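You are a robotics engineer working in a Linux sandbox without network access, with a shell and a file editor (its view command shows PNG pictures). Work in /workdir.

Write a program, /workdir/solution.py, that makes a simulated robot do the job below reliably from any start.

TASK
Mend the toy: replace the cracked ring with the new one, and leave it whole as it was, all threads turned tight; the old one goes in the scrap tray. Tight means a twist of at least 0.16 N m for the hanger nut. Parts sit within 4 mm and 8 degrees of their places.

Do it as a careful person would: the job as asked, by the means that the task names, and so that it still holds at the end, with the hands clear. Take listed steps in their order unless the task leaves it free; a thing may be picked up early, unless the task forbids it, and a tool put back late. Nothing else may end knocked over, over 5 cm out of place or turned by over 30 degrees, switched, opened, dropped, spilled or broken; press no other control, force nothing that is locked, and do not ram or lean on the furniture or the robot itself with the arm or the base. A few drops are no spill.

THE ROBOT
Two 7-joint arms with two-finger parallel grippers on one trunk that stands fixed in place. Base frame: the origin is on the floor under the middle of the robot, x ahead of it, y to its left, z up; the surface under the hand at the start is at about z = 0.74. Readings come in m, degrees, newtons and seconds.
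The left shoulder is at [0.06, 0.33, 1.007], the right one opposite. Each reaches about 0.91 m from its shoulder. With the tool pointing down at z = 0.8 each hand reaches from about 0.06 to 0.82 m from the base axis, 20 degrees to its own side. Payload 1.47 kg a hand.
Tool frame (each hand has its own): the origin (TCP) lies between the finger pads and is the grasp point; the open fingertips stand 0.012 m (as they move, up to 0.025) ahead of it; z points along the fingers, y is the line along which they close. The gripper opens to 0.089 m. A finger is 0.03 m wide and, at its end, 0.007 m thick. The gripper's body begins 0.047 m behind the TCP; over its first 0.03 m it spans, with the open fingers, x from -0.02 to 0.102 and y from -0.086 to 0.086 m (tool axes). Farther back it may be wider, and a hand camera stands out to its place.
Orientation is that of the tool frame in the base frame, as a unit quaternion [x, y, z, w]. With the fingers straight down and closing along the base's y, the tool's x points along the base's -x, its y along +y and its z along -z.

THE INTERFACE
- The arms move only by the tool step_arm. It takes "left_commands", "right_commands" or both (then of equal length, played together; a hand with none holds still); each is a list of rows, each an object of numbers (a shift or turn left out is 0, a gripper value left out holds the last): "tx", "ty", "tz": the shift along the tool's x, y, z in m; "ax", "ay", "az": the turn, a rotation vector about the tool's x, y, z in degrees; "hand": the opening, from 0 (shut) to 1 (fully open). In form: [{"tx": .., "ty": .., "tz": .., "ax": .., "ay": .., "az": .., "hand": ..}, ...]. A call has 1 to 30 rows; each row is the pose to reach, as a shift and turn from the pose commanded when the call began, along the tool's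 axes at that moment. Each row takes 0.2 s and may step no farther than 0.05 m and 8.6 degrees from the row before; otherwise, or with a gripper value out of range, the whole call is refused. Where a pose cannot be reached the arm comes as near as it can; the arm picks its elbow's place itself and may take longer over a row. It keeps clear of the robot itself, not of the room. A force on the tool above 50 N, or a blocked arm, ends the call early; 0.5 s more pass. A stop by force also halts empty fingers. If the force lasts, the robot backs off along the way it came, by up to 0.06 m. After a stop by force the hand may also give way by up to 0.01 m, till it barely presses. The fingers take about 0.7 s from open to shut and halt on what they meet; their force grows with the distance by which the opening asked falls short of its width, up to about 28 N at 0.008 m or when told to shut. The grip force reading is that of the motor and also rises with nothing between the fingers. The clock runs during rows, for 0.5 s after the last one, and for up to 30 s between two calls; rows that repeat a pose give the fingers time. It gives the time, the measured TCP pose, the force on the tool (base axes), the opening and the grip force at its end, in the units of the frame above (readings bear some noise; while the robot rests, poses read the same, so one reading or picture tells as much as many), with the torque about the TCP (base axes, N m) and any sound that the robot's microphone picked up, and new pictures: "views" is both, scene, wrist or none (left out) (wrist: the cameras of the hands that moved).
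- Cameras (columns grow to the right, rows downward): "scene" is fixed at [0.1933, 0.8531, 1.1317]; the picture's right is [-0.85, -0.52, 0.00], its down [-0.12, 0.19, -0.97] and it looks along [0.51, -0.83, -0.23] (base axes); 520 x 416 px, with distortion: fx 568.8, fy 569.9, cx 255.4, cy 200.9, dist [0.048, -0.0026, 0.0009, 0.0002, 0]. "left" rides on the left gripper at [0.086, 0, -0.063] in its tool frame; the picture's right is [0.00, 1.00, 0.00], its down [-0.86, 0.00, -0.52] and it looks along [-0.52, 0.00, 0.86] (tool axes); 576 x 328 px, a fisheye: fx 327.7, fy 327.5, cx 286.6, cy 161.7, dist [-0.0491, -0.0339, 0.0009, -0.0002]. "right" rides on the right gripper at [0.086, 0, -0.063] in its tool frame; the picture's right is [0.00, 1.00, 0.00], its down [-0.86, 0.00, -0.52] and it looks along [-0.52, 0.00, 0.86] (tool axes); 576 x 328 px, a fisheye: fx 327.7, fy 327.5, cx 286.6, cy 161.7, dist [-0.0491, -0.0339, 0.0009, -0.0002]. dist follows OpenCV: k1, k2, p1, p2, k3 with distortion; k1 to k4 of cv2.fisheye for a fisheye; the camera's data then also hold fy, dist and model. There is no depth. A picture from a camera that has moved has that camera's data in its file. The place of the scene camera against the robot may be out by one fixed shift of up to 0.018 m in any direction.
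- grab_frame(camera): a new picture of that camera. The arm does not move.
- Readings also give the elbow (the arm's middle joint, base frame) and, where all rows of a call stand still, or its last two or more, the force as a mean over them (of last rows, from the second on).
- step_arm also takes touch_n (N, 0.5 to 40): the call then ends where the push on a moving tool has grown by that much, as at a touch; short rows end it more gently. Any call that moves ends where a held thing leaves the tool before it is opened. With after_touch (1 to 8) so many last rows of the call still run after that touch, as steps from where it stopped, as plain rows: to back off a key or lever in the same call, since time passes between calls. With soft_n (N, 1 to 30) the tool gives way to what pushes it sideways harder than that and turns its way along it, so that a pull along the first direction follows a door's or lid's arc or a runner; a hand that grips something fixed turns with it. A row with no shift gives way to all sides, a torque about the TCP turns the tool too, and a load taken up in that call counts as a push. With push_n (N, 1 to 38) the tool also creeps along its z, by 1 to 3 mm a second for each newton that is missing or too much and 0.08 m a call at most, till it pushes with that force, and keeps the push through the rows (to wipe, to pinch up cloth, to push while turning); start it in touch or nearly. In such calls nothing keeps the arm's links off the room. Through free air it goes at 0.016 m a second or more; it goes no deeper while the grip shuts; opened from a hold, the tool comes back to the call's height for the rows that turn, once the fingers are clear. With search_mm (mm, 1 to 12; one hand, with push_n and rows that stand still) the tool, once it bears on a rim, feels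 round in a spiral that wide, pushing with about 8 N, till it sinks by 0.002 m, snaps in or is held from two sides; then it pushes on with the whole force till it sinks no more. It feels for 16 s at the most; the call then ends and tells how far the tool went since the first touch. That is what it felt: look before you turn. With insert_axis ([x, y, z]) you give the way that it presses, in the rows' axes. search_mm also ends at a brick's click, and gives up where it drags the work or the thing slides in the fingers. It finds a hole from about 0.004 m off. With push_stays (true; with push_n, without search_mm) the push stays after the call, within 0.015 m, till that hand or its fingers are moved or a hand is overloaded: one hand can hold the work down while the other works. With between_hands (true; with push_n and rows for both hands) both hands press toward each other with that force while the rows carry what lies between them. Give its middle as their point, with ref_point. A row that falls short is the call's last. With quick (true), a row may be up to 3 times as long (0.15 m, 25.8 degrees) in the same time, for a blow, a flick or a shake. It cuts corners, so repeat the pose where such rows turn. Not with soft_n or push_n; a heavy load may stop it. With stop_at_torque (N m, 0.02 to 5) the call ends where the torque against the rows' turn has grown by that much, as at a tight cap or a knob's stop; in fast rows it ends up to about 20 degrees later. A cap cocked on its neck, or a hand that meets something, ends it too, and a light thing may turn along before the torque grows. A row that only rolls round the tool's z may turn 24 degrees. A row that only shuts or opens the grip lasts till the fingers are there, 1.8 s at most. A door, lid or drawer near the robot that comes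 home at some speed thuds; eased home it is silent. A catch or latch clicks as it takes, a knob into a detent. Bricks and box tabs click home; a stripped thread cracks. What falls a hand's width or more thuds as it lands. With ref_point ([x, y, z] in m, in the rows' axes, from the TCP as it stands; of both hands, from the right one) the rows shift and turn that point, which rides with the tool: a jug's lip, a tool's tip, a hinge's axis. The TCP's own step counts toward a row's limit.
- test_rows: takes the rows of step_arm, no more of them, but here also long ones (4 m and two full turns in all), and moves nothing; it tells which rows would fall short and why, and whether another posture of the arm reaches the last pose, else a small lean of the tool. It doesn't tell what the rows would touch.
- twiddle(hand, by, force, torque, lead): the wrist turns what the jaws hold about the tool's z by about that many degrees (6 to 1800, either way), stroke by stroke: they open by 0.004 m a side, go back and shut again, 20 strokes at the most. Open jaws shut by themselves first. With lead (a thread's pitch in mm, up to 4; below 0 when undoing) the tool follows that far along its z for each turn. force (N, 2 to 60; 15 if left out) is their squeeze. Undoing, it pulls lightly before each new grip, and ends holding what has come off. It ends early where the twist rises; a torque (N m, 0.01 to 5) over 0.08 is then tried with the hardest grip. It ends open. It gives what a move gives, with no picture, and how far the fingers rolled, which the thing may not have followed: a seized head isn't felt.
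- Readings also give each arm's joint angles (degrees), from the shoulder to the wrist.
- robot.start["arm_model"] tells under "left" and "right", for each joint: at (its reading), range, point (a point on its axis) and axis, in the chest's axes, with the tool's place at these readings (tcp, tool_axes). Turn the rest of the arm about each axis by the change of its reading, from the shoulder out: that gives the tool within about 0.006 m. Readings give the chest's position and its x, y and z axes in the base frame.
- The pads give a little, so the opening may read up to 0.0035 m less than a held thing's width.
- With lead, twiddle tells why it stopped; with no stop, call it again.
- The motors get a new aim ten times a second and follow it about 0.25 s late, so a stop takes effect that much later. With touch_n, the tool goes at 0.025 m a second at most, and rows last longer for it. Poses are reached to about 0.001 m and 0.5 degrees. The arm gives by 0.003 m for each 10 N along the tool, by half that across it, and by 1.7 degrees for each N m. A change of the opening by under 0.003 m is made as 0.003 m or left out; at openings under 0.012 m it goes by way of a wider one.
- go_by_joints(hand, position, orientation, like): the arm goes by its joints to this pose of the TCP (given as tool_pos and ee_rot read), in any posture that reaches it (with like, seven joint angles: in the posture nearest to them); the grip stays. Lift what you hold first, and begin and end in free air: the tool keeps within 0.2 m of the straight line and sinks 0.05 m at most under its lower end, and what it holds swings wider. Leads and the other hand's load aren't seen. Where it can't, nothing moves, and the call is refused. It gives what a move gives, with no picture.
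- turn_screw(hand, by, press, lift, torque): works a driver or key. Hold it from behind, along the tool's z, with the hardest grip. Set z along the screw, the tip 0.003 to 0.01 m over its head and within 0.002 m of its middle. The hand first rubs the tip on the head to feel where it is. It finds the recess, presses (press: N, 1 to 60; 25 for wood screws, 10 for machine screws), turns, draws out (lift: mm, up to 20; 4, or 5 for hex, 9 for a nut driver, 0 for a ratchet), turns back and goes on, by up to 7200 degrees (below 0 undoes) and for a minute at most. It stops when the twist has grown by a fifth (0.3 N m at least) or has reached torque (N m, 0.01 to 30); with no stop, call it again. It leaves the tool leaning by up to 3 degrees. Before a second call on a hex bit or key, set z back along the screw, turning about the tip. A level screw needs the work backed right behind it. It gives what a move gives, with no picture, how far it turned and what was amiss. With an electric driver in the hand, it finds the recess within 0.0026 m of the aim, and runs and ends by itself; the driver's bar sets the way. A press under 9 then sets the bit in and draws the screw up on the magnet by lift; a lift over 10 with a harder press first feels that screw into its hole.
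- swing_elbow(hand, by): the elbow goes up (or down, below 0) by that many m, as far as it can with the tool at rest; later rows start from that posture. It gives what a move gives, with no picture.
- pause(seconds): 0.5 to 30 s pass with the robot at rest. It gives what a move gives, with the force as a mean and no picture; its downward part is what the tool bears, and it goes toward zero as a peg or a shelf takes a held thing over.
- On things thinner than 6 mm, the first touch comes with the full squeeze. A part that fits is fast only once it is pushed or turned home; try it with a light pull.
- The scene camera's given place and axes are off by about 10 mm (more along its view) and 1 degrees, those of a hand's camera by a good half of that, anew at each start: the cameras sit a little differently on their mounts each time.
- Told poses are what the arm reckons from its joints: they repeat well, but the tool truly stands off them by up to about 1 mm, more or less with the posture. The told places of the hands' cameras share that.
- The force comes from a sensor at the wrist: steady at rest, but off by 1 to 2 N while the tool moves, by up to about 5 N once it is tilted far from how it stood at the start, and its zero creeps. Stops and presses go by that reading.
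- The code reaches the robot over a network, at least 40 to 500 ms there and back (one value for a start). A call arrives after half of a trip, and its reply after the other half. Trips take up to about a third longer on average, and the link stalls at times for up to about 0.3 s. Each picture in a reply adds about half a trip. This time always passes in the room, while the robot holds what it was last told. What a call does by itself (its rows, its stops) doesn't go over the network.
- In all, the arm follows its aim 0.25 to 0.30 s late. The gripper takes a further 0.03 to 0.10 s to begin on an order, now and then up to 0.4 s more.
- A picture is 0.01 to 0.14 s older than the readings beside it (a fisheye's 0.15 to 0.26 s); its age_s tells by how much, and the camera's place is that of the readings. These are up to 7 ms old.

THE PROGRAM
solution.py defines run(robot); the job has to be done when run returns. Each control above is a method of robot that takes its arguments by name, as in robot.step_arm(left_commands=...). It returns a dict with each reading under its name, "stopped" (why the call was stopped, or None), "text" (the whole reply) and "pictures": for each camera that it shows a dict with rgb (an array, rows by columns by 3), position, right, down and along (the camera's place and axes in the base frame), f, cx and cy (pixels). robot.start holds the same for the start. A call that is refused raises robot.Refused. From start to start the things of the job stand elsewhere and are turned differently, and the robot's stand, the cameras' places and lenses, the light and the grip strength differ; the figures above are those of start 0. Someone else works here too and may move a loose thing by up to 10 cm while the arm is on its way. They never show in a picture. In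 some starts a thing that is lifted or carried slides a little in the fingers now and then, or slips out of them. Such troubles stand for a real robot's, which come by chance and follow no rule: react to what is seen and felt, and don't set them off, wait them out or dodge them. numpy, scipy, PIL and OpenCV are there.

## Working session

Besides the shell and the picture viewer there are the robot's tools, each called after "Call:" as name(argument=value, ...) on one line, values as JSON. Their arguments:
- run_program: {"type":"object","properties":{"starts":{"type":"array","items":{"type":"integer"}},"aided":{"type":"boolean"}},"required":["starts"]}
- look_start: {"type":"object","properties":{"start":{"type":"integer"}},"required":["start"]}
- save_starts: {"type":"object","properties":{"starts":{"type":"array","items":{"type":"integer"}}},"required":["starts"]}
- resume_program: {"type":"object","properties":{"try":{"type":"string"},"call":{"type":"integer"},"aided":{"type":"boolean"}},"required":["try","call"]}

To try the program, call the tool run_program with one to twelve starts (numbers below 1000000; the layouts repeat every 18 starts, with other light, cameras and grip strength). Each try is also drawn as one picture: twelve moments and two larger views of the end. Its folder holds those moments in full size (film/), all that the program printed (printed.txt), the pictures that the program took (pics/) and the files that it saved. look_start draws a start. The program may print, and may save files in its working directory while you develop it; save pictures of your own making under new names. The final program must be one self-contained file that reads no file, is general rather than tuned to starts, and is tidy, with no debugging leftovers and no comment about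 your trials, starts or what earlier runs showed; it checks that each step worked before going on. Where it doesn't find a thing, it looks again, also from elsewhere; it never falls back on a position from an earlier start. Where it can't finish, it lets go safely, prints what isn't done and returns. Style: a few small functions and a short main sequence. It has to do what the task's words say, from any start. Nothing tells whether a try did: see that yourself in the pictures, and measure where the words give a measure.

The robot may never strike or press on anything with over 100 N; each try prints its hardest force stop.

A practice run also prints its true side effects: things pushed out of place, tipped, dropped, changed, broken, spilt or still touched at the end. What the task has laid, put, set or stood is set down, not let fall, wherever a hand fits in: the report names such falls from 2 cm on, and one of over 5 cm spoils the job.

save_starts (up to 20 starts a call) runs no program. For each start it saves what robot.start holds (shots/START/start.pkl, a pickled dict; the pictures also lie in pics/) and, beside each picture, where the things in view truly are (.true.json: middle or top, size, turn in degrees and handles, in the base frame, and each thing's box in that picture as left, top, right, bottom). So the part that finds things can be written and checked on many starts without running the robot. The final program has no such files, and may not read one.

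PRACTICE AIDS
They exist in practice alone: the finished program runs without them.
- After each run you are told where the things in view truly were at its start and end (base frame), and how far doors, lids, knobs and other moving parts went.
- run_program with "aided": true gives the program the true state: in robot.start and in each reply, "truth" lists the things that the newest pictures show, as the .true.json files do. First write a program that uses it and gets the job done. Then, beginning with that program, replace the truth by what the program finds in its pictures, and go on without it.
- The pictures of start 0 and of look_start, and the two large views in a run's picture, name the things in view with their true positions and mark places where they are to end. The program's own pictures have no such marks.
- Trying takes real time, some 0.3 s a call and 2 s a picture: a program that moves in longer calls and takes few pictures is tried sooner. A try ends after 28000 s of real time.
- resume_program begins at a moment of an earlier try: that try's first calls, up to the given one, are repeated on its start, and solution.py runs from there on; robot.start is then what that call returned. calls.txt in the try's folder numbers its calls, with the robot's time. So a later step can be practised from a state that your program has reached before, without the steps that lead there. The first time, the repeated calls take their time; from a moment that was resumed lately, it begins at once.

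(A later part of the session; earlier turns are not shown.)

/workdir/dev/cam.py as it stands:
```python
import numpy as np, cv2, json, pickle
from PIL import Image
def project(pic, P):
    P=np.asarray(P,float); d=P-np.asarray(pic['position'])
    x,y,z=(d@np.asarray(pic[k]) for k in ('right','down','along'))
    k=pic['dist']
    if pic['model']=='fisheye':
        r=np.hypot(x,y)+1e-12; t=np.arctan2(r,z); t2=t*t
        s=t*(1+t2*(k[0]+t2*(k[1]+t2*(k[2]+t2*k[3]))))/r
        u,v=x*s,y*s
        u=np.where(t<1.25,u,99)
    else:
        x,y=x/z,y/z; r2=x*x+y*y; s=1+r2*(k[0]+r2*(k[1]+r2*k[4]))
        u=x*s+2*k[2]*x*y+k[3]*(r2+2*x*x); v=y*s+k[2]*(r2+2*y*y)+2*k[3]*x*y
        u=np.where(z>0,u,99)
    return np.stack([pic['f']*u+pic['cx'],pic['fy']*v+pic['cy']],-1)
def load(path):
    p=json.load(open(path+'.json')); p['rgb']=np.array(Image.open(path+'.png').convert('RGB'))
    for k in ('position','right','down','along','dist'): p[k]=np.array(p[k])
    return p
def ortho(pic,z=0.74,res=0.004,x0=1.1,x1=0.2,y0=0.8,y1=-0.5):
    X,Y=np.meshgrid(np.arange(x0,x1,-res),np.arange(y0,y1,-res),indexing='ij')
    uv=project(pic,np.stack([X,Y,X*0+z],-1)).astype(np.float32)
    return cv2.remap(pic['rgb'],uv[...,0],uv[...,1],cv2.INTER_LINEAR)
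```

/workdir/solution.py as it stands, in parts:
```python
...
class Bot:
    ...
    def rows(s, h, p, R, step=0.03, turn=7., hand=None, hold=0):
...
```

View /workdir/my/z.png

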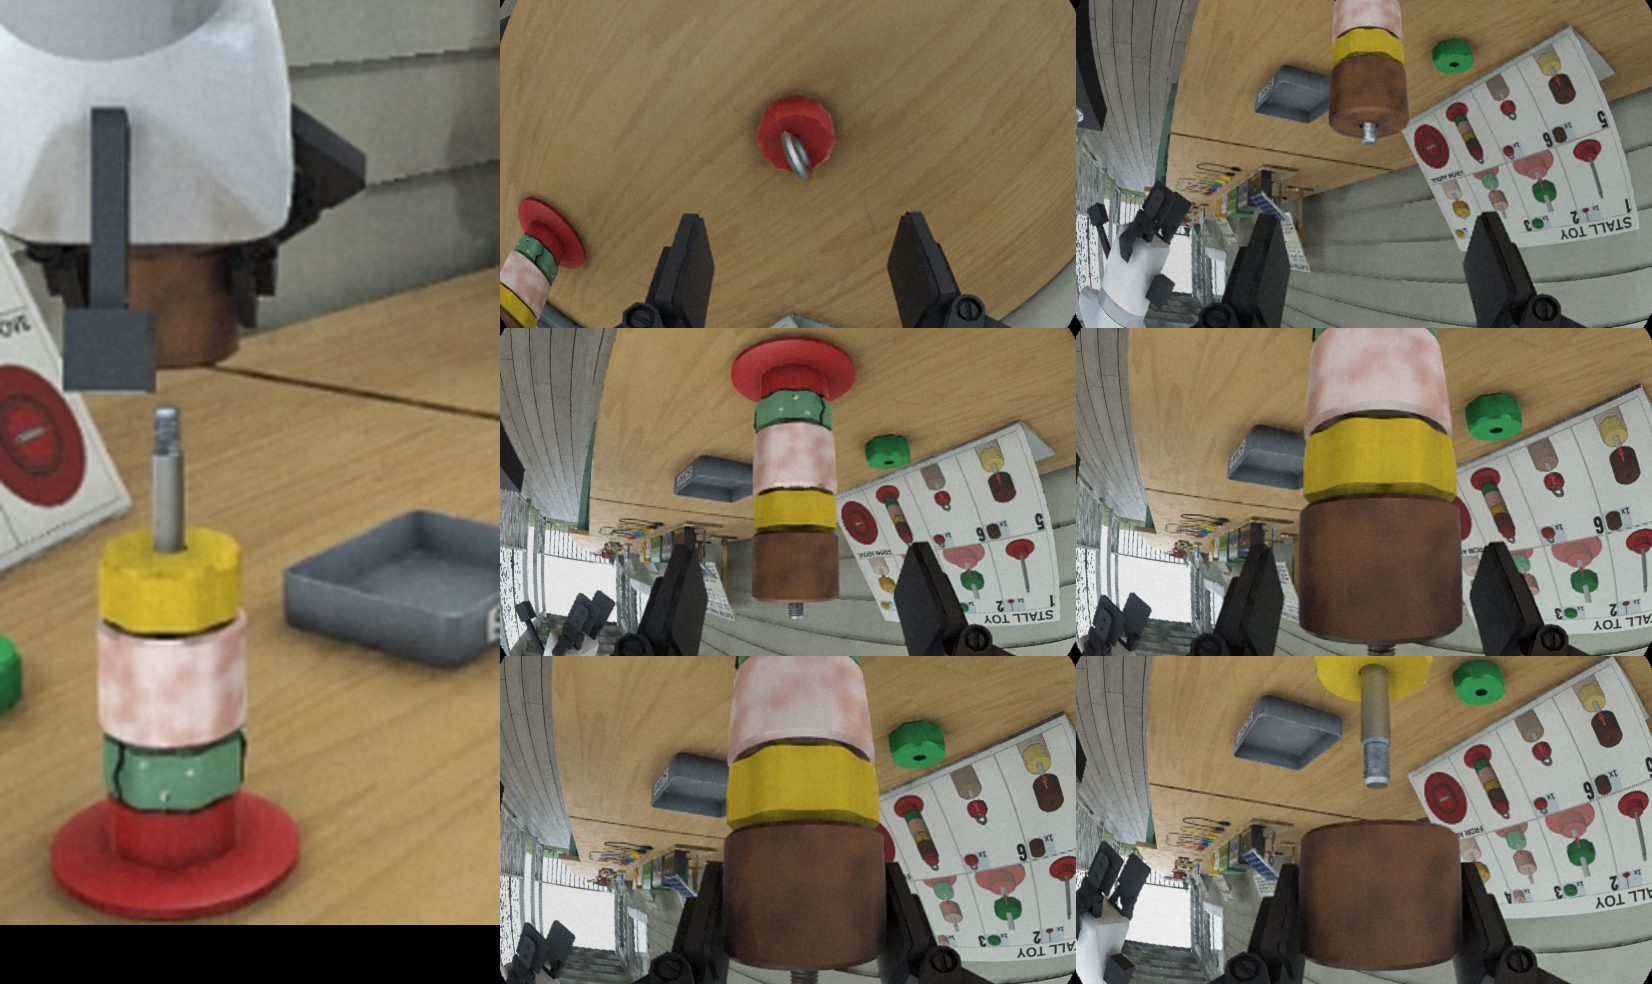

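```bash
cd /workdir/dev && cat > lib1.py <<'EOF'
import numpy as np, cv2, pickle
from scipy.spatial.transform import Rotation as Rot
UP = np.array([0., 0., 1.])
def level(h): return np.array([np.cos(np.radians(h)), np.sin(np.radians(h)), 0.])
def attitude(heading, pitch):
    z = level(heading)*np.cos(np.radians(pitch)) - UP*np.sin(np.radians(pitch))
    y = level(heading+90)
    return np.column_stack([np.cross(y, z), y, z])
LOG = []
class Hand:
    def __init__(s, robot, side):
        s.robot, s.side = robot, side
        s.heading, s.pitch = 0., 90.
        s.take(robot.start); s.cmd = s.pos.copy()
    def take(s, rep):
        s.rep = rep
        s.pos = np.array(rep[s.side+'_tool_pos']); s.axes = Rot.from_quat(rep[s.side+'_ee_rot']).as_matrix()
        return rep
    def move(s, p, heading=None, pitch=None, step=0.03, hand=None, hold=0, **kw):
        h0, p0 = s.heading, s.pitch
        h1 = h0 if heading is None else heading; p1 = p0 if pitch is None else pitch
        a = s.cmd.copy(); p = np.array(p, float)
        n = int(max(1, np.ceil(np.linalg.norm(p-a)/step), np.ceil(np.hypot(h1-h0, p1-p0)/7)))
        way = [(a+(p-a)*t, h0+(h1-h0)*t, p0+(p1-p0)*t) for t in list(np.arange(1, n+1)/n)+[1]*hold]
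        for i in range(0, len(way), 24):
            R0 = attitude(s.heading, s.pitch); rows = []
            for q, h, pt in way[i:i+24]:
                v = np.r_[R0.T@(q-s.cmd), Rot.from_matrix(R0.T@attitude(h, pt)).as_rotvec(degrees=True)]
                rows.append(dict(zip(('tx','ty','tz','ax','ay','az'), map(float, v)), **({} if hand is None else {'hand': hand})))
            rep = s.take(s.robot.step_arm(**{s.side+'_commands': rows}, **kw))
            s.cmd, s.heading, s.pitch = q, h, pt
            if rep['stopped']:
                print('   stopped', rep['stopped'][:90]); s.cmd = s.pos.copy(); break
        return rep
    def show(s, tag=''):
        L, h = s.rep, s.side
        print(tag, h[0], 't', L['time_s'], np.round(s.pos, 4), 'err', np.round((s.pos-s.cmd)*1000, 1), np.round(Rot.from_matrix(attitude(s.heading, s.pitch).T@s.axes).as_rotvec(degrees=True), 1), 'F', L[h+'_contact_force'], 'w', L[h+'_gripper_width'], np.round(L[h+'_joint angles']).astype(int))
    def snap(s, tag):
        s.take(s.robot.pause(seconds=0.5))
        r = s.robot.grab_frame(camera=s.side)
        LOG.append(dict(tag=tag, side=s.side, pic=r['pictures'][s.side], pos=s.pos, axes=s.axes, truth=r.get('truth'), width=s.rep[s.side+'_gripper_width']))
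        pickle.dump(LOG, open('log.pkl', 'wb'))
        s.show(tag)
EOF
cat > e6.py <<'EOF'
def run(robot):
    T = {t['name']: t for t in robot.start['truth']}
    L, R = Hand(robot, 'left'), Hand(robot, 'right')
    c = np.array(T['toy spindle']['centre']); c[2] = 0
    g = np.array(T['ring']['centre']); g[2] = 0
    R.move([0.40, -0.25, 1.08])
    az = np.degrees(np.arctan2(c[1]-0.33, c[0]-0.06))
    for k in range(4):
        L.move(c+[0,0,1.01], az+40+90*k, 90); L.snap('top')
    h = az+310
    L.move(c-0.12*level(h)+[0,0,1.0], h, 46)
    L.move(c-0.12*level(h)+[0,0,0.90], h, 46); L.snap('side')
    L.move(c-0.09*level(h)+0.04*level(h+90)+[0,0,0.86], h, 46); L.snap('side')
    L.move(c-0.09*level(h)-0.04*level(h+90)+[0,0,0.86], h, 46); L.snap('side')
    P = c-0.12*level(h)+[0,0,0.95]
    L.move(P); L.show('x')
    rng = np.random.default_rng(0)
    for k in range(6):
        L.move(P+rng.normal(0, 0.001, 3)); L.show('small')
    L.move(P+[0,0,0.06]); L.move([0.5, 0.45, 1.05], 310, 90)
    az = np.degrees(np.arctan2(c[1]+0.33, c[0]-0.06)); h = az-15
    R.move(c-0.2*level(h)+[0,0,1.03], h-10, 70); R.snap('far')
    R.move(c-0.12*level(h)+[0,0,0.90], h, 46); R.snap('side')
    R.move(c-0.09*level(h)+[0,0,0.83], h, 46); R.snap('side')
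    R.move(c-0.15*level(h)+[0,0,1.03], h-10, 70)
    R.move(g-0.08*level(-10)+[0,0,1.0], -10, 80); R.snap('ring')
EOF
cat lib1.py e6.py > ../solution.py
```

```text
(no output)
```

Call:
run_program(starts=[2,12,11,3], aided=true)

```text
start 2: the program ran to its end; ended at 58 s after 45 calls; force stops 0; side effects: none; picture: runs/007_start2/film.png
truly, at the start (base frame, m): toy spindle middle [0.679, 0.232, 0.829], turned -37.0 degrees; ring middle [0.685, 0.115, 0.753], turned 99.0 degrees; pink salt lick middle [0.679, 0.232, 0.817], turned -37.0 degrees; yellow roller middle [0.679, 0.232, 0.851], turned -37.0 degrees; brown molasses lick middle [0.679, 0.232, 0.885], turned -37.0 degrees; hanger nut middle [0.679, 0.232, 0.93], turned -37.0 degrees; cracked ring middle [0.679, 0.232, 0.783], turned -37.0 degrees; toy scrap top [0.534, -0.096, 0.744], turned 173.0 degrees; scrap tray middle [0.534, -0.096, 0.755], turned 173.0 degrees
truly, at the end (base frame, m): toy spindle middle [0.679, 0.232, 0.829], turned -37.0 degrees; ring middle [0.685, 0.115, 0.753], turned 99.0 degrees; pink salt lick middle [0.679, 0.232, 0.817], turned -37.0 degrees; yellow roller middle [0.679, 0.232, 0.851], turned -37.0 degrees; brown molasses lick middle [0.679, 0.232, 0.885], turned -37.0 degrees; hanger nut middle [0.679, 0.232, 0.93], turned -37.0 degrees; cracked ring middle [0.679, 0.232, 0.783], turned -37.0 degrees; toy scrap top [0.534, -0.096, 0.744], turned 173.0 degrees; scrap tray middle [0.534, -0.096, 0.755], turned 173.0 degrees; stall toy leaflet middle [0.92, 0.294, 0.873], turned -79.0 degrees
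top l t 5.8 [0.6793 0.2327 1.0101] err [0.3 0.7 0.1] [-0.1  0.1  0. ] F [0.3, 0.3, 0.4] w 0.0888 [ 158  -43 -125   64  -34   89 -124]
top l t 10.2 [0.6789 0.2323 1.0105] err [-0.1  0.3  0.5] [-0.   0.  -0.1] F [0.0, 0.0, 0.4] w 0.0888 [ 162  -39 -135   65  -26   86  -37]
top l t 14.6 [0.679  0.2323 1.0101] err [0.  0.3 0.1] [-0.   0.1  0. ] F [0.1, 0.1, 0.3] w 0.0888 [ 162  -39 -133   65  -28   86   54]
top l t 18.9 [0.6791 0.2328 1.0101] err [0.1 0.8 0.1] [-0.  0. -0.] F [-0.2, 0.1, 0.4] w 0.0888 [ 162  -39 -136   64  -26   86  143]
side l t 25.0 [0.6176 0.3354 0.9009] err [0.4 0.5 0.9] [-0.2  0.2  0.2] F [0.1, -0.3, 0.4] w 0.0888 [ 106  -34 -112  122   20   31   91]
side l t 27.5 [0.6672 0.331  0.8608] err [0.3 1.3 0.8] [-0.3  0.2  0.2] F [-0.3, -0.3, 0.1] w 0.0888 [ 120  -43 -123  112   14   29   93]
side l t 29.8 [0.5984 0.2899 0.86  ] err [0.  1.4 0. ] [-0.2  0.1  0.1] F [-0.2, -0.3, 0.1] w 0.0888 [ 109  -37 -111  129   20   20   90]
x l t 31.3 [0.6176 0.3359 0.9509] err [0.4 1.  0.9] [-0.3  0.2  0.2] F [-0.1, -0.1, -0.1] w 0.0888 [ 100  -30 -105  119   21   37   94]
small l t 32.1 [0.6172 0.3359 0.951 ] err [-0.1  1.2  0.4] [-0.1  0.3  0.2] F [-0.2, -0.2, 0.0] w 0.0888 [ 100  -30 -105  119   21   37   94]
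small l t 33.6 [0.6175 0.3346 0.9509] err [0.2 0.3 0.5] [-0.1  0.3  0.2] F [0.0, -0.3, 0.2] w 0.0888 [ 100  -29 -105  119   21   37   94]
small l t 34.4 [0.6188 0.3362 0.9498] err [0.3 0.4 0.5] [-0.1  0.3  0.2] F [-0.1, -0.3, 0.1] w 0.0888 [ 100  -30 -106  119   20   37   94]
small l t 35.1 [0.616  0.3339 0.9497] err [ 0.1 -0.3 -0.3] [-0.1  0.3  0.2] F [-0.2, -0.2, 0.1] w 0.0888 [ 100  -29 -105  120   21   37   94]
small l t 35.9 [0.6152 0.3344 0.9487] err [ 0.3 -0.2 -0.1] [-0.1  0.1  0.1] F [-0.3, -0.1, 0.3] w 0.0888 [ 100  -29 -105  120   21   37   94]
small l t 36.7 [0.6168 0.3352 0.95  ] err [0.3 0.9 0.3] [-0.3  0.2  0.2] F [0.1, -0.2, 0.4] w 0.0888 [ 100  -30 -105  120   21   37   94]
far r t 45.2 [0.5016 0.1405 1.0306] err [0.4 0.  0.6] [ 0.1 -0.   0. ] F [-0.2, 0.0, 0.2] w 0.0888 [  44   20    8   86  -16   58 -140]
side r t 48.3 [0.5726 0.1767 0.9011] err [ 0.3 -0.4  1.1] [ 0.1 -0.1 -0.1] F [-0.1, 0.2, 0.0] w 0.0888 [  53   34  -12   98  -46    9 -118]
side r t 50.8 [0.5988 0.1902 0.8305] err [-0.2 -0.6  0.5] [ 0.1 -0.1  0. ] F [0.0, 0.1, 0.0] w 0.0888 [  54   47  -15   89  -47    4 -114]
ring r t 57.8 [0.6052 0.1279 0.9997] err [-1.  -1.  -0.3] [-0.2 -0.5 -0.1] F [0.2, -0.1, -0.3] w 0.0888 [  51   62  -44   22   31   93 -136]

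start 12: the program ran to its end; ended at 59 s after 45 calls; force stops 0; side effects: none; picture: runs/007_start12/film.png
truly, at the start (base frame, m): toy spindle middle [0.672, 0.322, 0.829], turned -129.0 degrees; ring middle [0.635, 0.09, 0.753], turned -114.0 degrees; pink salt lick middle [0.672, 0.322, 0.817], turned -129.0 degrees; yellow roller middle [0.672, 0.322, 0.851], turned -129.0 degrees; brown molasses lick middle [0.672, 0.322, 0.885], turned -129.0 degrees; hanger nut middle [0.672, 0.322, 0.93], turned -129.0 degrees; cracked ring middle [0.672, 0.322, 0.783], turned -129.0 degrees; toy scrap top [0.725, -0.05, 0.744], turned -90.0 degrees; scrap tray middle [0.725, -0.05, 0.755], turned -90.0 degrees
truly, at the end (base frame, m): toy spindle middle [0.672, 0.322, 0.829], turned -129.0 degrees; ring middle [0.635, 0.09, 0.753], turned -114.0 degrees; pink salt lick middle [0.672, 0.322, 0.817], turned -129.0 degrees; yellow roller middle [0.672, 0.322, 0.851], turned -129.0 degrees; brown molasses lick middle [0.672, 0.322, 0.885], turned -129.0 degrees; hanger nut middle [0.672, 0.322, 0.93], turned -129.0 degrees; cracked ring middle [0.672, 0.322, 0.783], turned -129.0 degrees; toy scrap top [0.725, -0.05, 0.744], turned -90.0 degrees; scrap tray middle [0.725, -0.05, 0.755], turned -90.0 degrees
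0889 [-138  -82   58   77   88  124  176]
top l t 11.3 [0.6343 0.3376 1.0176] err [-37.7  15.6   7.6] [-0.2 -0.2 95.1] F [0.2, 0.4, 0.1] w 0.0889 [-138  -82   58   77   89  123  176]
top l t 14.2 [0.6343 0.3376 1.0176] err [-37.7  15.6   7.6] [   0.     0.4 -174.9] F [0.4, 0.3, 0.2] w 0.0889 [-138  -82   58   77   89  123  176]
top l t 17.1 [0.6343 0.3376 1.0176] err [-37.7  15.6   7.6] [ -0.2   0.2 -84.9] F [0.1, 0.1, 0.2] w 0.0889 [-138  -82   58   77   89  123  176]
side l t 22.5 [0.5424 0.2799 0.9849] err [ -53.7 -135.    84.9] [-55.4   4.2 -62.4] F [0.4, -0.8, -0.1] w 0.0889 [ -92 -116   58  134   92   92  175]
side l t 25.8 [0.5424 0.3282 0.9429] err [-103.6  -88.8   82.9] [-55.5   4.2 -62.4] F [0.1, -1.1, -0.3] w 0.0889 [ -88 -108   70  139   95   78  170]
side l t 29.2 [0.571  0.2843 0.9412] err [-13.1 -82.1  81.2] [-54.8   4.7 -62. ] F [0.5, -1.1, -0.1] w 0.0889 [-84 -95  75 132  86  66 176]
x l t 31.4 [0.5321 0.3072 1.034 ] err [ -64.  -107.7   84. ] [-54.7   4.6 -62. ] F [0.5, -0.9, 0.1] w 0.0889 [-84 -89  61 133  75  72 171]
small l t 32.4 [0.5324 0.3068 1.0338] err [ -63.8 -108.    83.2] [-54.8   4.7 -62. ] F [0.5, -1.1, -0.1] w 0.0889 [-84 -89  61 133  75  72 171]
small l t 33.5 [0.5324 0.3068 1.0338] err [ -63.8 -107.6   83.4] [-54.8   4.7 -62. ] F [0.4, -1.1, 0.1] w 0.0889 [-84 -89  61 133  75  72 171]
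small l t 34.5 [0.5319 0.3081 1.033 ] err [ -65.5 -107.8   83.7] [-54.8   4.7 -62. ] F [0.6, -1.0, -0.1] w 0.0889 [-84 -89  61 133  75  72 171]
small l t 35.6 [0.533  0.3049 1.0344] err [ -61.8 -109.4   84.4] [-54.9   4.6 -61.9] F [0.2, -1.1, 0.1] w 0.0889 [-84 -89  61 133  74  72 171]
small l t 36.7 [0.5324 0.3039 1.0329] err [ -61.3 -110.8   84.1] [-54.8   4.7 -62. ] F [0.3, -0.8, -0.3] w 0.0889 [-84 -90  61 133  75  72 172]
small l t 37.8 [0.5332 0.3058 1.0338] err [ -62.1 -108.6   84.1] [-54.9   4.7 -62. ] F [0.2, -1.0, -0.4] w 0.0889 [-84 -89  61 133  74  72 171]
far r t 46.4 [0.4668 0.0561 1.0469] err [ -35.2 -160.5   16.9] [2.2 6.9 7.2] F [-0.7, -0.3, 0.4] w 0.0889 [  30    7   17   99  -10   64 -144]
side r t 49.4 [0.467  0.0569 1.0455] err [-103.  -201.8  145.5] [ 8.5 30.7 15.5] F [-0.7, -0.3, 0.5] w 0.0889 [  30    8   17   99  -10   63 -144]
side r t 53.1 [0.4654 0.0565 1.0285] err [-130.1 -218.1  198.5] [ 8.4 30.3 15.4] F [-0.6, 0.0, 0.3] w 0.0889 [ -12   14   64  101  -23   63 -135]
ring r t 58.3 [ 0.462  -0.0801  1.0812] err [ -94.2 -184.    81.2] [ 9.6 12.2  9.1] F [0.2, 0.1, -0.1] w 0.0889 [ -15   10   54   89  -11   93 -120]

start 11: the program ran to its end; ended at 53 s after 45 calls; force stops 0; side effects: none; picture: runs/007_start11/film.png
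truly, at the start (base frame, m): toy spindle middle [0.468, 0.118, 0.829], turned -98.0 degrees; ring middle [0.602, 0.146, 0.753], turned -3.0 degrees; pink salt lick middle [0.468, 0.118, 0.817], turned -98.0 degrees; yellow roller middle [0.468, 0.118, 0.851], turned -98.0 degrees; brown molasses lick middle [0.468, 0.118, 0.885], turned -98.0 degrees; hanger nut middle [0.468, 0.118, 0.93], turned -98.0 degrees; cracked ring middle [0.468, 0.118, 0.783], turned -98.0 degrees; toy scrap top [0.625, -0.15, 0.744], turned -90.0 degrees; scrap tray middle [0.625, -0.15, 0.755], turned -90.0 degrees
truly, at the end (base frame, m): toy spindle middle [0.468, 0.118, 0.829], turned -98.0 degrees; ring middle [0.602, 0.146, 0.753], turned -3.0 degrees; pink salt lick middle [0.468, 0.118, 0.817], turned -98.0 degrees; yellow roller middle [0.468, 0.118, 0.851], turned -98.0 degrees; brown molasses lick middle [0.468, 0.118, 0.885], turned -98.0 degrees; hanger nut middle [0.468, 0.118, 0.93], turned -98.0 degrees; cracked ring middle [0.468, 0.118, 0.783], turned -98.0 degrees; toy scrap top [0.625, -0.15, 0.744], turned -90.0 degrees; scrap tray middle [0.625, -0.15, 0.755], turned -90.0 degrees; stall toy leaflet middle [0.88, 0.292, 0.873], turned -99.0 degrees
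top l t 4.8 [0.4679 0.1185 1.0095] err [-0.1  0.5 -0.5] [0.2 0.1 0. ] F [-0.1, -0.1, 0.0] w 0.0888 [ 109  -16  -75  113  -16   72 -127]
top l t 9.2 [0.4683 0.1185 1.01  ] err [0.3 0.5 0. ] [ 0.1 -0.1  0.2] F [-0.1, -0.1, -0.1] w 0.0888 [ 91  -7 -61 113  -7  70 -45]
top l t 13.5 [0.4683 0.118  1.0101] err [0.3 0.  0.1] [ 0.1 -0.1  0.3] F [0.1, 0.0, 0.1] w 0.0888 [ 82  -5 -52 113  -4  70  43]
top l t 17.8 [0.4686 0.1183 1.0103] err [0.6 0.3 0.3] [0. 0. 0.] F [-0.2, -0.2, 0.2] w 0.0888 [ 80  -5 -50 113  -4  70 133]
side l t 22.3 [0.4418 0.2355 0.9003] err [-0.1  0.4  0.3] [-0.1  0.2  0.2] F [-0.4, -1.0, 0.1] w 0.0888 [ 73 -48 -79 152  -7  32 104]
side l t 24.6 [0.4879 0.2149 0.8598] err [ 0.4  0.4 -0.2] [-0.1  0.2  0.2] F [-0.3, -1.1, 0.2] w 0.0888 [ 93 -47 -95 145  -8  25 102]
side l t 27.0 [0.4093 0.1972 0.8605] err [-0.1  0.   0.5] [-0.1  0.2  0.2] F [-0.1, -1.1, 0.0] w 0.0888 [ 77 -46 -83 161  -7  20 103]
x l t 28.5 [0.4415 0.235  0.9509] err [-0.4 -0.1  0.9] [-0.3  0.3  0.1] F [-0.2, -1.3, 0.1] w 0.0888 [ 67 -50 -69 149  -6  40 108]
small l t 29.3 [0.4417 0.235  0.9506] err [-0.4 -0.  -0. ] [-0.1  0.2  0.2] F [-0.2, -1.3, 0.0] w 0.0888 [ 68 -50 -70 149  -6  40 108]
small l t 30.1 [0.4428 0.2347 0.9505] err [0.8 0.1 0.1] [-0.1  0.2  0.2] F [-0.4, -1.4, -0.2] w 0.0888 [ 68 -50 -70 149  -6  40 108]
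small l t 30.9 [0.4436 0.2364 0.9496] err [0.4 0.3 0.3] [-0.1  0.2  0.2] F [-0.3, -1.1, 0.1] w 0.0888 [ 68 -50 -70 148  -6  40 108]
small l t 31.7 [0.4409 0.2347 0.9503] err [0.2 0.2 0.3] [-0.1  0.2  0.2] F [-0.2, -1.2, 0.1] w 0.0888 [ 67 -50 -69 149  -6  40 108]
small l t 32.5 [0.4398 0.2356 0.9491] err [0.2 0.7 0.3] [-0.1  0.2  0.2] F [-0.1, -1.1, 0.1] w 0.0888 [ 67 -50 -70 149  -6  40 108]
small l t 33.3 [0.4416 0.2344 0.9503] err [ 0.4 -0.2  0.6] [-0.1  0.2  0.2] F [-0.2, -1.7, 0.4] w 0.0888 [ 68 -50 -70 149  -6  40 108]
far r t 41.3 [0.3005 0.0095 1.03  ] err [ 0.8 -0.5  0. ] [ 0.1  0.  -0.2] F [0.0, -0.2, -0.2] w 0.0888 [  53  -24    6  136  -12   53 -138]
side r t 45.1 [0.3668 0.0534 0.8995] err [-0.2  0.2 -0.5] [-0.1  0.1 -0.1] F [0.0, 0.0, 0.2] w 0.0888 [ 22  -3  26 141 -99  10 -70]
side r t 47.5 [0.3919 0.0691 0.8295] err [-0.3 -0.3 -0.5] [-0.1  0.1 -0.1] F [0.1, 0.0, 0.0] w 0.0888 [  22   14   27  133 -121   18  -50]
ring r t 53.3 [0.523  0.1598 1.0002] err [-0.2 -0.1  0.2] [-0.1 -0.   0. ] F [-0.1, -0.2, -0.2] w 0.0888 [  40   40   17   57  -20   80 -114]

start 3: the program ran to its end; ended at 56 s after 45 calls; force stops 0; side effects: none; picture: runs/007_start3/film.png
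truly, at the start (base frame, m): toy spindle middle [0.667, 0.176, 0.829], turned -173.0 degrees; ring middle [0.53, 0.039, 0.753], turned 133.0 degrees; pink salt lick middle [0.667, 0.176, 0.817], turned -173.0 degrees; yellow roller middle [0.667, 0.176, 0.851], turned -173.0 degrees; brown molasses lick middle [0.667, 0.176, 0.885], turned -173.0 degrees; hanger nut middle [0.667, 0.176, 0.93], turned -173.0 degrees; cracked ring middle [0.667, 0.176, 0.783], turned -173.0 degrees; toy scrap top [0.675, -0.05, 0.744], turned -90.0 degrees
truly, at the end (base frame, m): toy spindle middle [0.667, 0.176, 0.829], turned -173.0 degrees; ring middle [0.53, 0.039, 0.753], turned 133.0 degrees; pink salt lick middle [0.667, 0.176, 0.817], turned -173.0 degrees; yellow roller middle [0.667, 0.176, 0.851], turned -173.0 degrees; brown molasses lick middle [0.667, 0.176, 0.885], turned -173.0 degrees; hanger nut middle [0.667, 0.176, 0.93], turned -173.0 degrees; cracked ring middle [0.667, 0.176, 0.783], turned -173.0 degrees; toy scrap top [0.675, -0.05, 0.744], turned -90.0 degrees
   51   78   92  129  176]
top l t 9.4 [0.6073 0.1981 1.0359] err [-59.7  22.1  25.9] [-0.2 -0.1 95. ] F [0.1, -0.2, 0.0] w 0.0888 [-126  -84   51   78   92  129  176]
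top l t 12.3 [0.6073 0.1981 1.0359] err [-59.7  22.1  25.9] [ 1.00e-01  4.00e-01 -1.75e+02] F [0.0, -0.2, -0.1] w 0.0888 [-126  -84   51   78   92  129  176]
top l t 15.2 [0.6073 0.1981 1.0359] err [-59.7  22.1  25.9] [ -0.1   0.2 -85. ] F [0.0, -0.1, 0.0] w 0.0888 [-126  -84   51   78   92  129  176]
side l t 20.4 [0.5017 0.1629 1.0118] err [-113.1 -121.2  111.8] [-56.1   3.2 -61.9] F [-0.3, 0.0, 0.2] w 0.0888 [ -79 -116   53  134   89   94  175]
side l t 23.6 [0.5135 0.21   0.9708] err [-150.4  -64.4  110.8] [-56.4   3.3 -61.5] F [-0.5, 0.0, 0.2] w 0.0888 [ -73 -109   66  140   91   80  170]
side l t 26.7 [0.5291 0.1701 0.9711] err [-62.8 -69.6 111.1] [-56.    3.1 -61.2] F [-0.4, 0.2, 0.3] w 0.0888 [ -77 -116   62  134   94   87  175]
x l t 29.1 [0.4932 0.1991 1.0635] err [-121.6  -85.   113.5] [-55.9   3.2 -61.2] F [-0.4, 0.6, -0.3] w 0.0888 [-74 -98  53 134  76  82 169]
small l t 30.2 [0.4934 0.1989 1.0631] err [-121.6  -85.   112.5] [-56.    3.1 -61.2] F [-0.5, 0.4, -0.4] w 0.0888 [-74 -98  53 134  76  82 169]
small l t 31.3 [0.4941 0.1998 1.063 ] err [-120.8  -83.7  112.6] [-56.    3.1 -61.2] F [-0.6, 0.1, -0.4] w 0.0888 [-74 -98  53 134  76  82 169]
small l t 32.4 [0.4923 0.2008 1.062 ] err [-123.8  -84.2  112.7] [-56.    3.1 -61.2] F [-0.5, 0.2, -0.2] w 0.0888 [-74 -98  53 134  76  82 169]
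small l t 33.5 [0.4944 0.1984 1.0631] err [-119.2  -85.   113.1] [-56.    3.1 -61.2] F [-0.6, 0.1, -0.1] w 0.0888 [-74 -98  53 133  76  82 170]
small l t 34.6 [0.4938 0.1971 1.062 ] err [-118.7  -86.8  113.2] [-56.    3.1 -61.2] F [-0.2, 0.3, -0.1] w 0.0888 [-74 -98  53 134  76  82 170]
small l t 35.7 [0.4935 0.1988 1.0633] err [-120.6  -84.7  113.6] [-56.    3.1 -61.2] F [-0.5, 0.2, -0.1] w 0.0888 [-74 -98  53 134  76  82 169]
far r t 43.8 [0.4677 0.0218 1.04  ] err [-17.8 -70.3  10. ] [0.7 4.1 2.8] F [-0.1, -0.4, 0.4] w 0.0888 [  51    1   -7  108   -9   58 -144]
side r t 46.8 [0.4685 0.0218 1.0396] err [ -89.6 -103.8  139.6] [ 6.3 28.  11.3] F [-0.3, -0.3, 0.6] w 0.0888 [  51    1   -7  108   -9   58 -144]
side r t 49.7 [0.4685 0.0218 1.0396] err [-116.8 -116.4  209.6] [ 6.3 28.  11.3] F [-0.2, -0.2, 0.6] w 0.0888 [  51    1   -7  108   -9   58 -144]
ring r t 55.3 [ 0.4022 -0.0197  1.1831] err [-49.  -72.6 183.1] [11.5 17.8  7.7] F [-0.1, -0.2, 0.1] w 0.0888 [  51   17  -13   57    4  119 -122]
```

```bash
cd /workdir/runs; ls; cat 007*/printed.txt | cut -c1-170; ls 007*
```

```text
002_start0
003_start17
004_start7
005_start17
006_start17
007_start11
007_start12
007_start2
007_start3
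top l t 4.8 [0.4679 0.1185 1.0095] err [-0.1  0.5 -0.5] [0.2 0.1 0. ] F [-0.1, -0.1, 0.0] w 0.0888 [ 109  -16  -75  113  -16   72 -127]
top l t 9.2 [0.4683 0.1185 1.01  ] err [0.3 0.5 0. ] [ 0.1 -0.1  0.2] F [-0.1, -0.1, -0.1] w 0.0888 [ 91  -7 -61 113  -7  70 -45]
top l t 13.5 [0.4683 0.118  1.0101] err [0.3 0.  0.1] [ 0.1 -0.1  0.3] F [0.1, 0.0, 0.1] w 0.0888 [ 82  -5 -52 113  -4  70  43]
top l t 17.8 [0.4686 0.1183 1.0103] err [0.6 0.3 0.3] [0. 0. 0.] F [-0.2, -0.2, 0.2] w 0.0888 [ 80  -5 -50 113  -4  70 133]
side l t 22.3 [0.4418 0.2355 0.9003] err [-0.1  0.4  0.3] [-0.1  0.2  0.2] F [-0.4, -1.0, 0.1] w 0.0888 [ 73 -48 -79 152  -7  32 104]
side l t 24.6 [0.4879 0.2149 0.8598] err [ 0.4  0.4 -0.2] [-0.1  0.2  0.2] F [-0.3, -1.1, 0.2] w 0.0888 [ 93 -47 -95 145  -8  25 102]
side l t 27.0 [0.4093 0.1972 0.8605] err [-0.1  0.   0.5] [-0.1  0.2  0.2] F [-0.1, -1.1, 0.0] w 0.0888 [ 77 -46 -83 161  -7  20 103]
x l t 28.5 [0.4415 0.235  0.9509] err [-0.4 -0.1  0.9] [-0.3  0.3  0.1] F [-0.2, -1.3, 0.1] w 0.0888 [ 67 -50 -69 149  -6  40 108]
small l t 29.3 [0.4417 0.235  0.9506] err [-0.4 -0.  -0. ] [-0.1  0.2  0.2] F [-0.2, -1.3, 0.0] w 0.0888 [ 68 -50 -70 149  -6  40 108]
small l t 30.1 [0.4428 0.2347 0.9505] err [0.8 0.1 0.1] [-0.1  0.2  0.2] F [-0.4, -1.4, -0.2] w 0.0888 [ 68 -50 -70 149  -6  40 108]
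small l t 30.9 [0.4436 0.2364 0.9496] err [0.4 0.3 0.3] [-0.1  0.2  0.2] F [-0.3, -1.1, 0.1] w 0.0888 [ 68 -50 -70 148  -6  40 108]
small l t 31.7 [0.4409 0.2347 0.9503] err [0.2 0.2 0.3] [-0.1  0.2  0.2] F [-0.2, -1.2, 0.1] w 0.0888 [ 67 -50 -69 149  -6  40 108]
small l t 32.5 [0.4398 0.2356 0.9491] err [0.2 0.7 0.3] [-0.1  0.2  0.2] F [-0.1, -1.1, 0.1] w 0.0888 [ 67 -50 -70 149  -6  40 108]
small l t 33.3 [0.4416 0.2344 0.9503] err [ 0.4 -0.2  0.6] [-0.1  0.2  0.2] F [-0.2, -1.7, 0.4] w 0.0888 [ 68 -50 -70 149  -6  40 108]
far r t 41.3 [0.3005 0.0095 1.03  ] err [ 0.8 -0.5  0. ] [ 0.1  0.  -0.2] F [0.0, -0.2, -0.2] w 0.0888 [  53  -24    6  136  -12   53 -138]
side r t 45.1 [0.3668 0.0534 0.8995] err [-0.2  0.2 -0.5] [-0.1  0.1 -0.1] F [0.0, 0.0, 0.2] w 0.0888 [ 22  -3  26 141 -99  10 -70]
side r t 47.5 [0.3919 0.0691 0.8295] err [-0.3 -0.3 -0.5] [-0.1  0.1 -0.1] F [0.1, 0.0, 0.0] w 0.0888 [  22   14   27  133 -121   18  -50]
ring r t 53.3 [0.523  0.1598 1.0002] err [-0.2 -0.1  0.2] [-0.1 -0.   0. ] F [-0.1, -0.2, -0.2] w 0.0888 [  40   40   17   57  -20   80 -114]
top l t 7.6 [0.6333 0.3381 1.0186] err [-38.7  16.1   8.6] [-0.3  0.   5.1] F [-0.1, 0.0, 0.3] w 0.0889 [-138  -82   58   77   88  124  176]
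top l t 11.3 [0.6343 0.3376 1.0176] err [-37.7  15.6   7.6] [-0.2 -0.2 95.1] F [0.2, 0.4, 0.1] w 0.0889 [-138  -82   58   77   89  123  176]
top l t 14.2 [0.6343 0.3376 1.0176] err [-37.7  15.6   7.6] [   0.     0.4 -174.9] F [0.4, 0.3, 0.2] w 0.0889 [-138  -82   58   77   89  123  176]
top l t 17.1 [0.6343 0.3376 1.0176] err [-37.7  15.6   7.6] [ -0.2   0.2 -84.9] F [0.1, 0.1, 0.2] w 0.0889 [-138  -82   58   77   89  123  176]
side l t 22.5 [0.5424 0.2799 0.9849] err [ -53.7 -135.    84.9] [-55.4   4.2 -62.4] F [0.4, -0.8, -0.1] w 0.0889 [ -92 -116   58  134   92   92  175]
side l t 25.8 [0.5424 0.3282 0.9429] err [-103.6  -88.8   82.9] [-55.5   4.2 -62.4] F [0.1, -1.1, -0.3] w 0.0889 [ -88 -108   70  139   95   78  170]
side l t 29.2 [0.571  0.2843 0.9412] err [-13.1 -82.1  81.2] [-54.8   4.7 -62. ] F [0.5, -1.1, -0.1] w 0.0889 [-84 -95  75 132  86  66 176]
x l t 31.4 [0.5321 0.3072 1.034 ] err [ -64.  -107.7   84. ] [-54.7   4.6 -62. ] F [0.5, -0.9, 0.1] w 0.0889 [-84 -89  61 133  75  72 171]
small l t 32.4 [0.5324 0.3068 1.0338] err [ -63.8 -108.    83.2] [-54.8   4.7 -62. ] F [0.5, -1.1, -0.1] w 0.0889 [-84 -89  61 133  75  72 171]
small l t 33.5 [0.5324 0.3068 1.0338] err [ -63.8 -107.6   83.4] [-54.8   4.7 -62. ] F [0.4, -1.1, 0.1] w 0.0889 [-84 -89  61 133  75  72 171]
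small l t 34.5 [0.5319 0.3081 1.033 ] err [ -65.5 -107.8   83.7] [-54.8   4.7 -62. ] F [0.6, -1.0, -0.1] w 0.0889 [-84 -89  61 133  75  72 171]
small l t 35.6 [0.533  0.3049 1.0344] err [ -61.8 -109.4   84.4] [-54.9   4.6 -61.9] F [0.2, -1.1, 0.1] w 0.0889 [-84 -89  61 133  74  72 171]
small l t 36.7 [0.5324 0.3039 1.0329] err [ -61.3 -110.8   84.1] [-54.8   4.7 -62. ] F [0.3, -0.8, -0.3] w 0.0889 [-84 -90  61 133  75  72 172]
small l t 37.8 [0.5332 0.3058 1.0338] err [ -62.1 -108.6   84.1] [-54.9   4.7 -62. ] F [0.2, -1.0, -0.4] w 0.0889 [-84 -89  61 133  74  72 171]
far r t 46.4 [0.4668 0.0561 1.0469] err [ -35.2 -160.5   16.9] [2.2 6.9 7.2] F [-0.7, -0.3, 0.4] w 0.0889 [  30    7   17   99  -10   64 -144]
side r t 49.4 [0.467  0.0569 1.0455] err [-103.  -201.8  145.5] [ 8.5 30.7 15.5] F [-0.7, -0.3, 0.5] w 0.0889 [  30    8   17   99  -10   63 -144]
side r t 53.1 [0.4654 0.0565 1.0285] err [-130.1 -218.1  198.5] [ 8.4 30.3 15.4] F [-0.6, 0.0, 0.3] w 0.0889 [ -12   14   64  101  -23   63 -135]
ring r t 58.3 [ 0.462  -0.0801  1.0812] err [ -94.2 -184.    81.2] [ 9.6 12.2  9.1] F [0.2, 0.1, -0.1] w 0.0889 [ -15   10   54   89  -11   93 -120]
top l t 5.8 [0.6793 0.2327 1.0101] err [0.3 0.7 0.1] [-0.1  0.1  0. ] F [0.3, 0.3, 0.4] w 0.0888 [ 158  -43 -125   64  -34   89 -124]
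top l t 10.2 [0.6789 0.2323 1.0105] err [-0.1  0.3  0.5] [-0.   0.  -0.1] F [0.0, 0.0, 0.4] w 0.0888 [ 162  -39 -135   65  -26   86  -37]
top l t 14.6 [0.679  0.2323 1.0101] err [0.  0.3 0.1] [-0.   0.1  0. ] F [0.1, 0.1, 0.3] w 0.0888 [ 162  -39 -133   65  -28   86   54]
top l t 18.9 [0.6791 0.2328 1.0101] err [0.1 0.8 0.1] [-0.  0. -0.] F [-0.2, 0.1, 0.4] w 0.0888 [ 162  -39 -136   64  -26   86  143]
side l t 25.0 [0.6176 0.3354 0.9009] err [0.4 0.5 0.9] [-0.2  0.2  0.2] F [0.1, -0.3, 0.4] w 0.0888 [ 106  -34 -112  122   20   31   91]
side l t 27.5 [0.6672 0.331  0.8608] err [0.3 1.3 0.8] [-0.3  0.2  0.2] F [-0.3, -0.3, 0.1] w 0.0888 [ 120  -43 -123  112   14   29   93]
side l t 29.8 [0.5984 0.2899 0.86  ] err [0.  1.4 0. ] [-0.2  0.1  0.1] F [-0.2, -0.3, 0.1] w 0.0888 [ 109  -37 -111  129   20   20   90]
x l t 31.3 [0.6176 0.3359 0.9509] err [0.4 1.  0.9] [-0.3  0.2  0.2] F [-0.1, -0.1, -0.1] w 0.0888 [ 100  -30 -105  119   21   37   94]
small l t 32.1 [0.6172 0.3359 0.951 ] err [-0.1  1.2  0.4] [-0.1  0.3  0.2] F [-0.2, -0.2, 0.0] w 0.0888 [ 100  -30 -105  119   21   37   94]
small l t 33.6 [0.6175 0.3346 0.9509] err [0.2 0.3 0.5] [-0.1  0.3  0.2] F [0.0, -0.3, 0.2] w 0.0888 [ 100  -29 -105  119   21   37   94]
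small l t 34.4 [0.6188 0.3362 0.9498] err [0.3 0.4 0.5] [-0.1  0.3  0.2] F [-0.1, -0.3, 0.1] w 0.0888 [ 100  -30 -106  119   20   37   94]
small l t 35.1 [0.616  0.3339 0.9497] err [ 0.1 -0.3 -0.3] [-0.1  0.3  0.2] F [-0.2, -0.2, 0.1] w 0.0888 [ 100  -29 -105  120   21   37   94]
small l t 35.9 [0.6152 0.3344 0.9487] err [ 0.3 -0.2 -0.1] [-0.1  0.1  0.1] F [-0.3, -0.1, 0.3] w 0.0888 [ 100  -29 -105  120   21   37   94]
small l t 36.7 [0.6168 0.3352 0.95  ] err [0.3 0.9 0.3] [-0.3  0.2  0.2] F [0.1, -0.2, 0.4] w 0.0888 [ 100  -30 -105  120   21   37   94]
far r t 45.2 [0.5016 0.1405 1.0306] err [0.4 0.  0.6] [ 0.1 -0.   0. ] F [-0.2, 0.0, 0.2] w 0.0888 [  44   20    8   86  -16   58 -140]
side r t 48.3 [0.5726 0.1767 0.9011] err [ 0.3 -0.4  1.1] [ 0.1 -0.1 -0.1] F [-0.1, 0.2, 0.0] w 0.0888 [  53   34  -12   98  -46    9 -118]
side r t 50.8 [0.5988 0.1902 0.8305] err [-0.2 -0.6  0.5] [ 0.1 -0.1  0. ] F [0.0, 0.1, 0.0] w 0.0888 [  54   47  -15   89  -47    4 -114]
ring r t 57.8 [0.6052 0.1279 0.9997] err [-1.  -1.  -0.3] [-0.2 -0.5 -0.1] F [0.2, -0.1, -0.3] w 0.0888 [  51   62  -44   22   31   93 -136]
top l t 6.6 [0.6073 0.1981 1.0359] err [-59.7  22.1  25.9] [-0.1  0.1  5. ] F [0.0, -0.3, -0.1] w 0.0888 [-126  -84   51   78   92  129  176]
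top l t 9.4 [0.6073 0.1981 1.0359] err [-59.7  22.1  25.9] [-0.2 -0.1 95. ] F [0.1, -0.2, 0.0] w 0.0888 [-126  -84   51   78   92  129  176]
top l t 12.3 [0.6073 0.1981 1.0359] err [-59.7  22.1  25.9] [ 1.00e-01  4.00e-01 -1.75e+02] F [0.0, -0.2, -0.1] w 0.0888 [-126  -84   51   78   92  129  176]
top l t 15.2 [0.6073 0.1981 1.0359] err [-59.7  22.1  25.9] [ -0.1   0.2 -85. ] F [0.0, -0.1, 0.0] w 0.0888 [-126  -84   51   78   92  129  176]
side l t 20.4 [0.5017 0.1629 1.0118] err [-113.1 -121.2  111.8] [-56.1   3.2 -61.9] F [-0.3, 0.0, 0.2] w 0.0888 [ -79 -116   53  134   89   94  175]
side l t 23.6 [0.5135 0.21   0.9708] err [-150.4  -64.4  110.8] [-56.4   3.3 -61.5] F [-0.5, 0.0, 0.2] w 0.0888 [ -73 -109   66  140   91   80  170]
side l t 26.7 [0.5291 0.1701 0.9711] err [-62.8 -69.6 111.1] [-56.    3.1 -61.2] F [-0.4, 0.2, 0.3] w 0.0888 [ -77 -116   62  134   94   87  175]
x l t 29.1 [0.4932 0.1991 1.0635] err [-121.6  -85.   113.5] [-55.9   3.2 -61.2] F [-0.4, 0.6, -0.3] w 0.0888 [-74 -98  53 134  76  82 169]
small l t 30.2 [0.4934 0.1989 1.0631] err [-121.6  -85.   112.5] [-56.    3.1 -61.2] F [-0.5, 0.4, -0.4] w 0.0888 [-74 -98  53 134  76  82 169]
small l t 31.3 [0.4941 0.1998 1.063 ] err [-120.8  -83.7  112.6] [-56.    3.1 -61.2] F [-0.6, 0.1, -0.4] w 0.0888 [-74 -98  53 134  76  82 169]
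small l t 32.4 [0.4923 0.2008 1.062 ] err [-123.8  -84.2  112.7] [-56.    3.1 -61.2] F [-0.5, 0.2, -0.2] w 0.0888 [-74 -98  53 134  76  82 169]
small l t 33.5 [0.4944 0.1984 1.0631] err [-119.2  -85.   113.1] [-56.    3.1 -61.2] F [-0.6, 0.1, -0.1] w 0.0888 [-74 -98  53 133  76  82 170]
small l t 34.6 [0.4938 0.1971 1.062 ] err [-118.7  -86.8  113.2] [-56.    3.1 -61.2] F [-0.2, 0.3, -0.1] w 0.0888 [-74 -98  53 134  76  82 170]
small l t 35.7 [0.4935 0.1988 1.0633] err [-120.6  -84.7  113.6] [-56.    3.1 -61.2] F [-0.5, 0.2, -0.1] w 0.0888 [-74 -98  53 134  76  82 169]
far r t 43.8 [0.4677 0.0218 1.04  ] err [-17.8 -70.3  10. ] [0.7 4.1 2.8] F [-0.1, -0.4, 0.4] w 0.0888 [  51    1   -7  108   -9   58 -144]
side r t 46.8 [0.4685 0.0218 1.0396] err [ -89.6 -103.8  139.6] [ 6.3 28.  11.3] F [-0.3, -0.3, 0.6] w 0.0888 [  51    1   -7  108   -9   58 -144]
side r t 49.7 [0.4685 0.0218 1.0396] err [-116.8 -116.4  209.6] [ 6.3 28.  11.3] F [-0.2, -0.2, 0.6] w 0.0888 [  51    1   -7  108   -9   58 -144]
ring r t 55.3 [ 0.4022 -0.0197  1.1831] err [-49.  -72.6 183.1] [11.5 17.8  7.7] F [-0.1, -0.2, 0.1] w 0.0888 [  51   17  -13   57    4  119 -122]
007_start11:
calls.txt
film
film.png
log.pkl
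pics
printed.txt
solution.py

007_start12:
calls.txt
film
film.png
log.pkl
pics
printed.txt
solution.py

007_start2:
calls.txt
film
film.png
log.pkl
pics
printed.txt
solution.py

007_start3:
calls.txt
film
film.png
log.pkl
pics
printed.txt
solution.py
```

```bash
cd /workdir/dev; python3 -c "
import pickle,numpy as np
from PIL import Image
A=pickle.load(open('../runs/007_start11/log.pkl','rb'));B=pickle.load(open('../runs/007_start2/log.pkl','rb'))
ims=[A[0],B[2],A[4],B[5],B[7],A[9],A[10],B[10]]
M=Image.new('RGB',(576*3,328*3))
for i,e in enumerate(ims): M.paste(Image.fromarray(e['pic']['rgb']),(576*(i%3),328*(i//3)))
from cam import *
e=A[10];uv=project(e['pic'],[0.602,0.146,0.766]).astype(int)
M.paste(Image.fromarray(ortho(e['pic'],0.766,0.00025,0.602-.04,0.602+.04,0.146+.04,0.146-.04) if 0 else ortho(e['pic'],0.766,0.00025,0.602+.04,0.602-.04,0.146+.04,0.146-.04)),(1152,656))
M.save('../my/z.png')"
```

```text
(no output)
```

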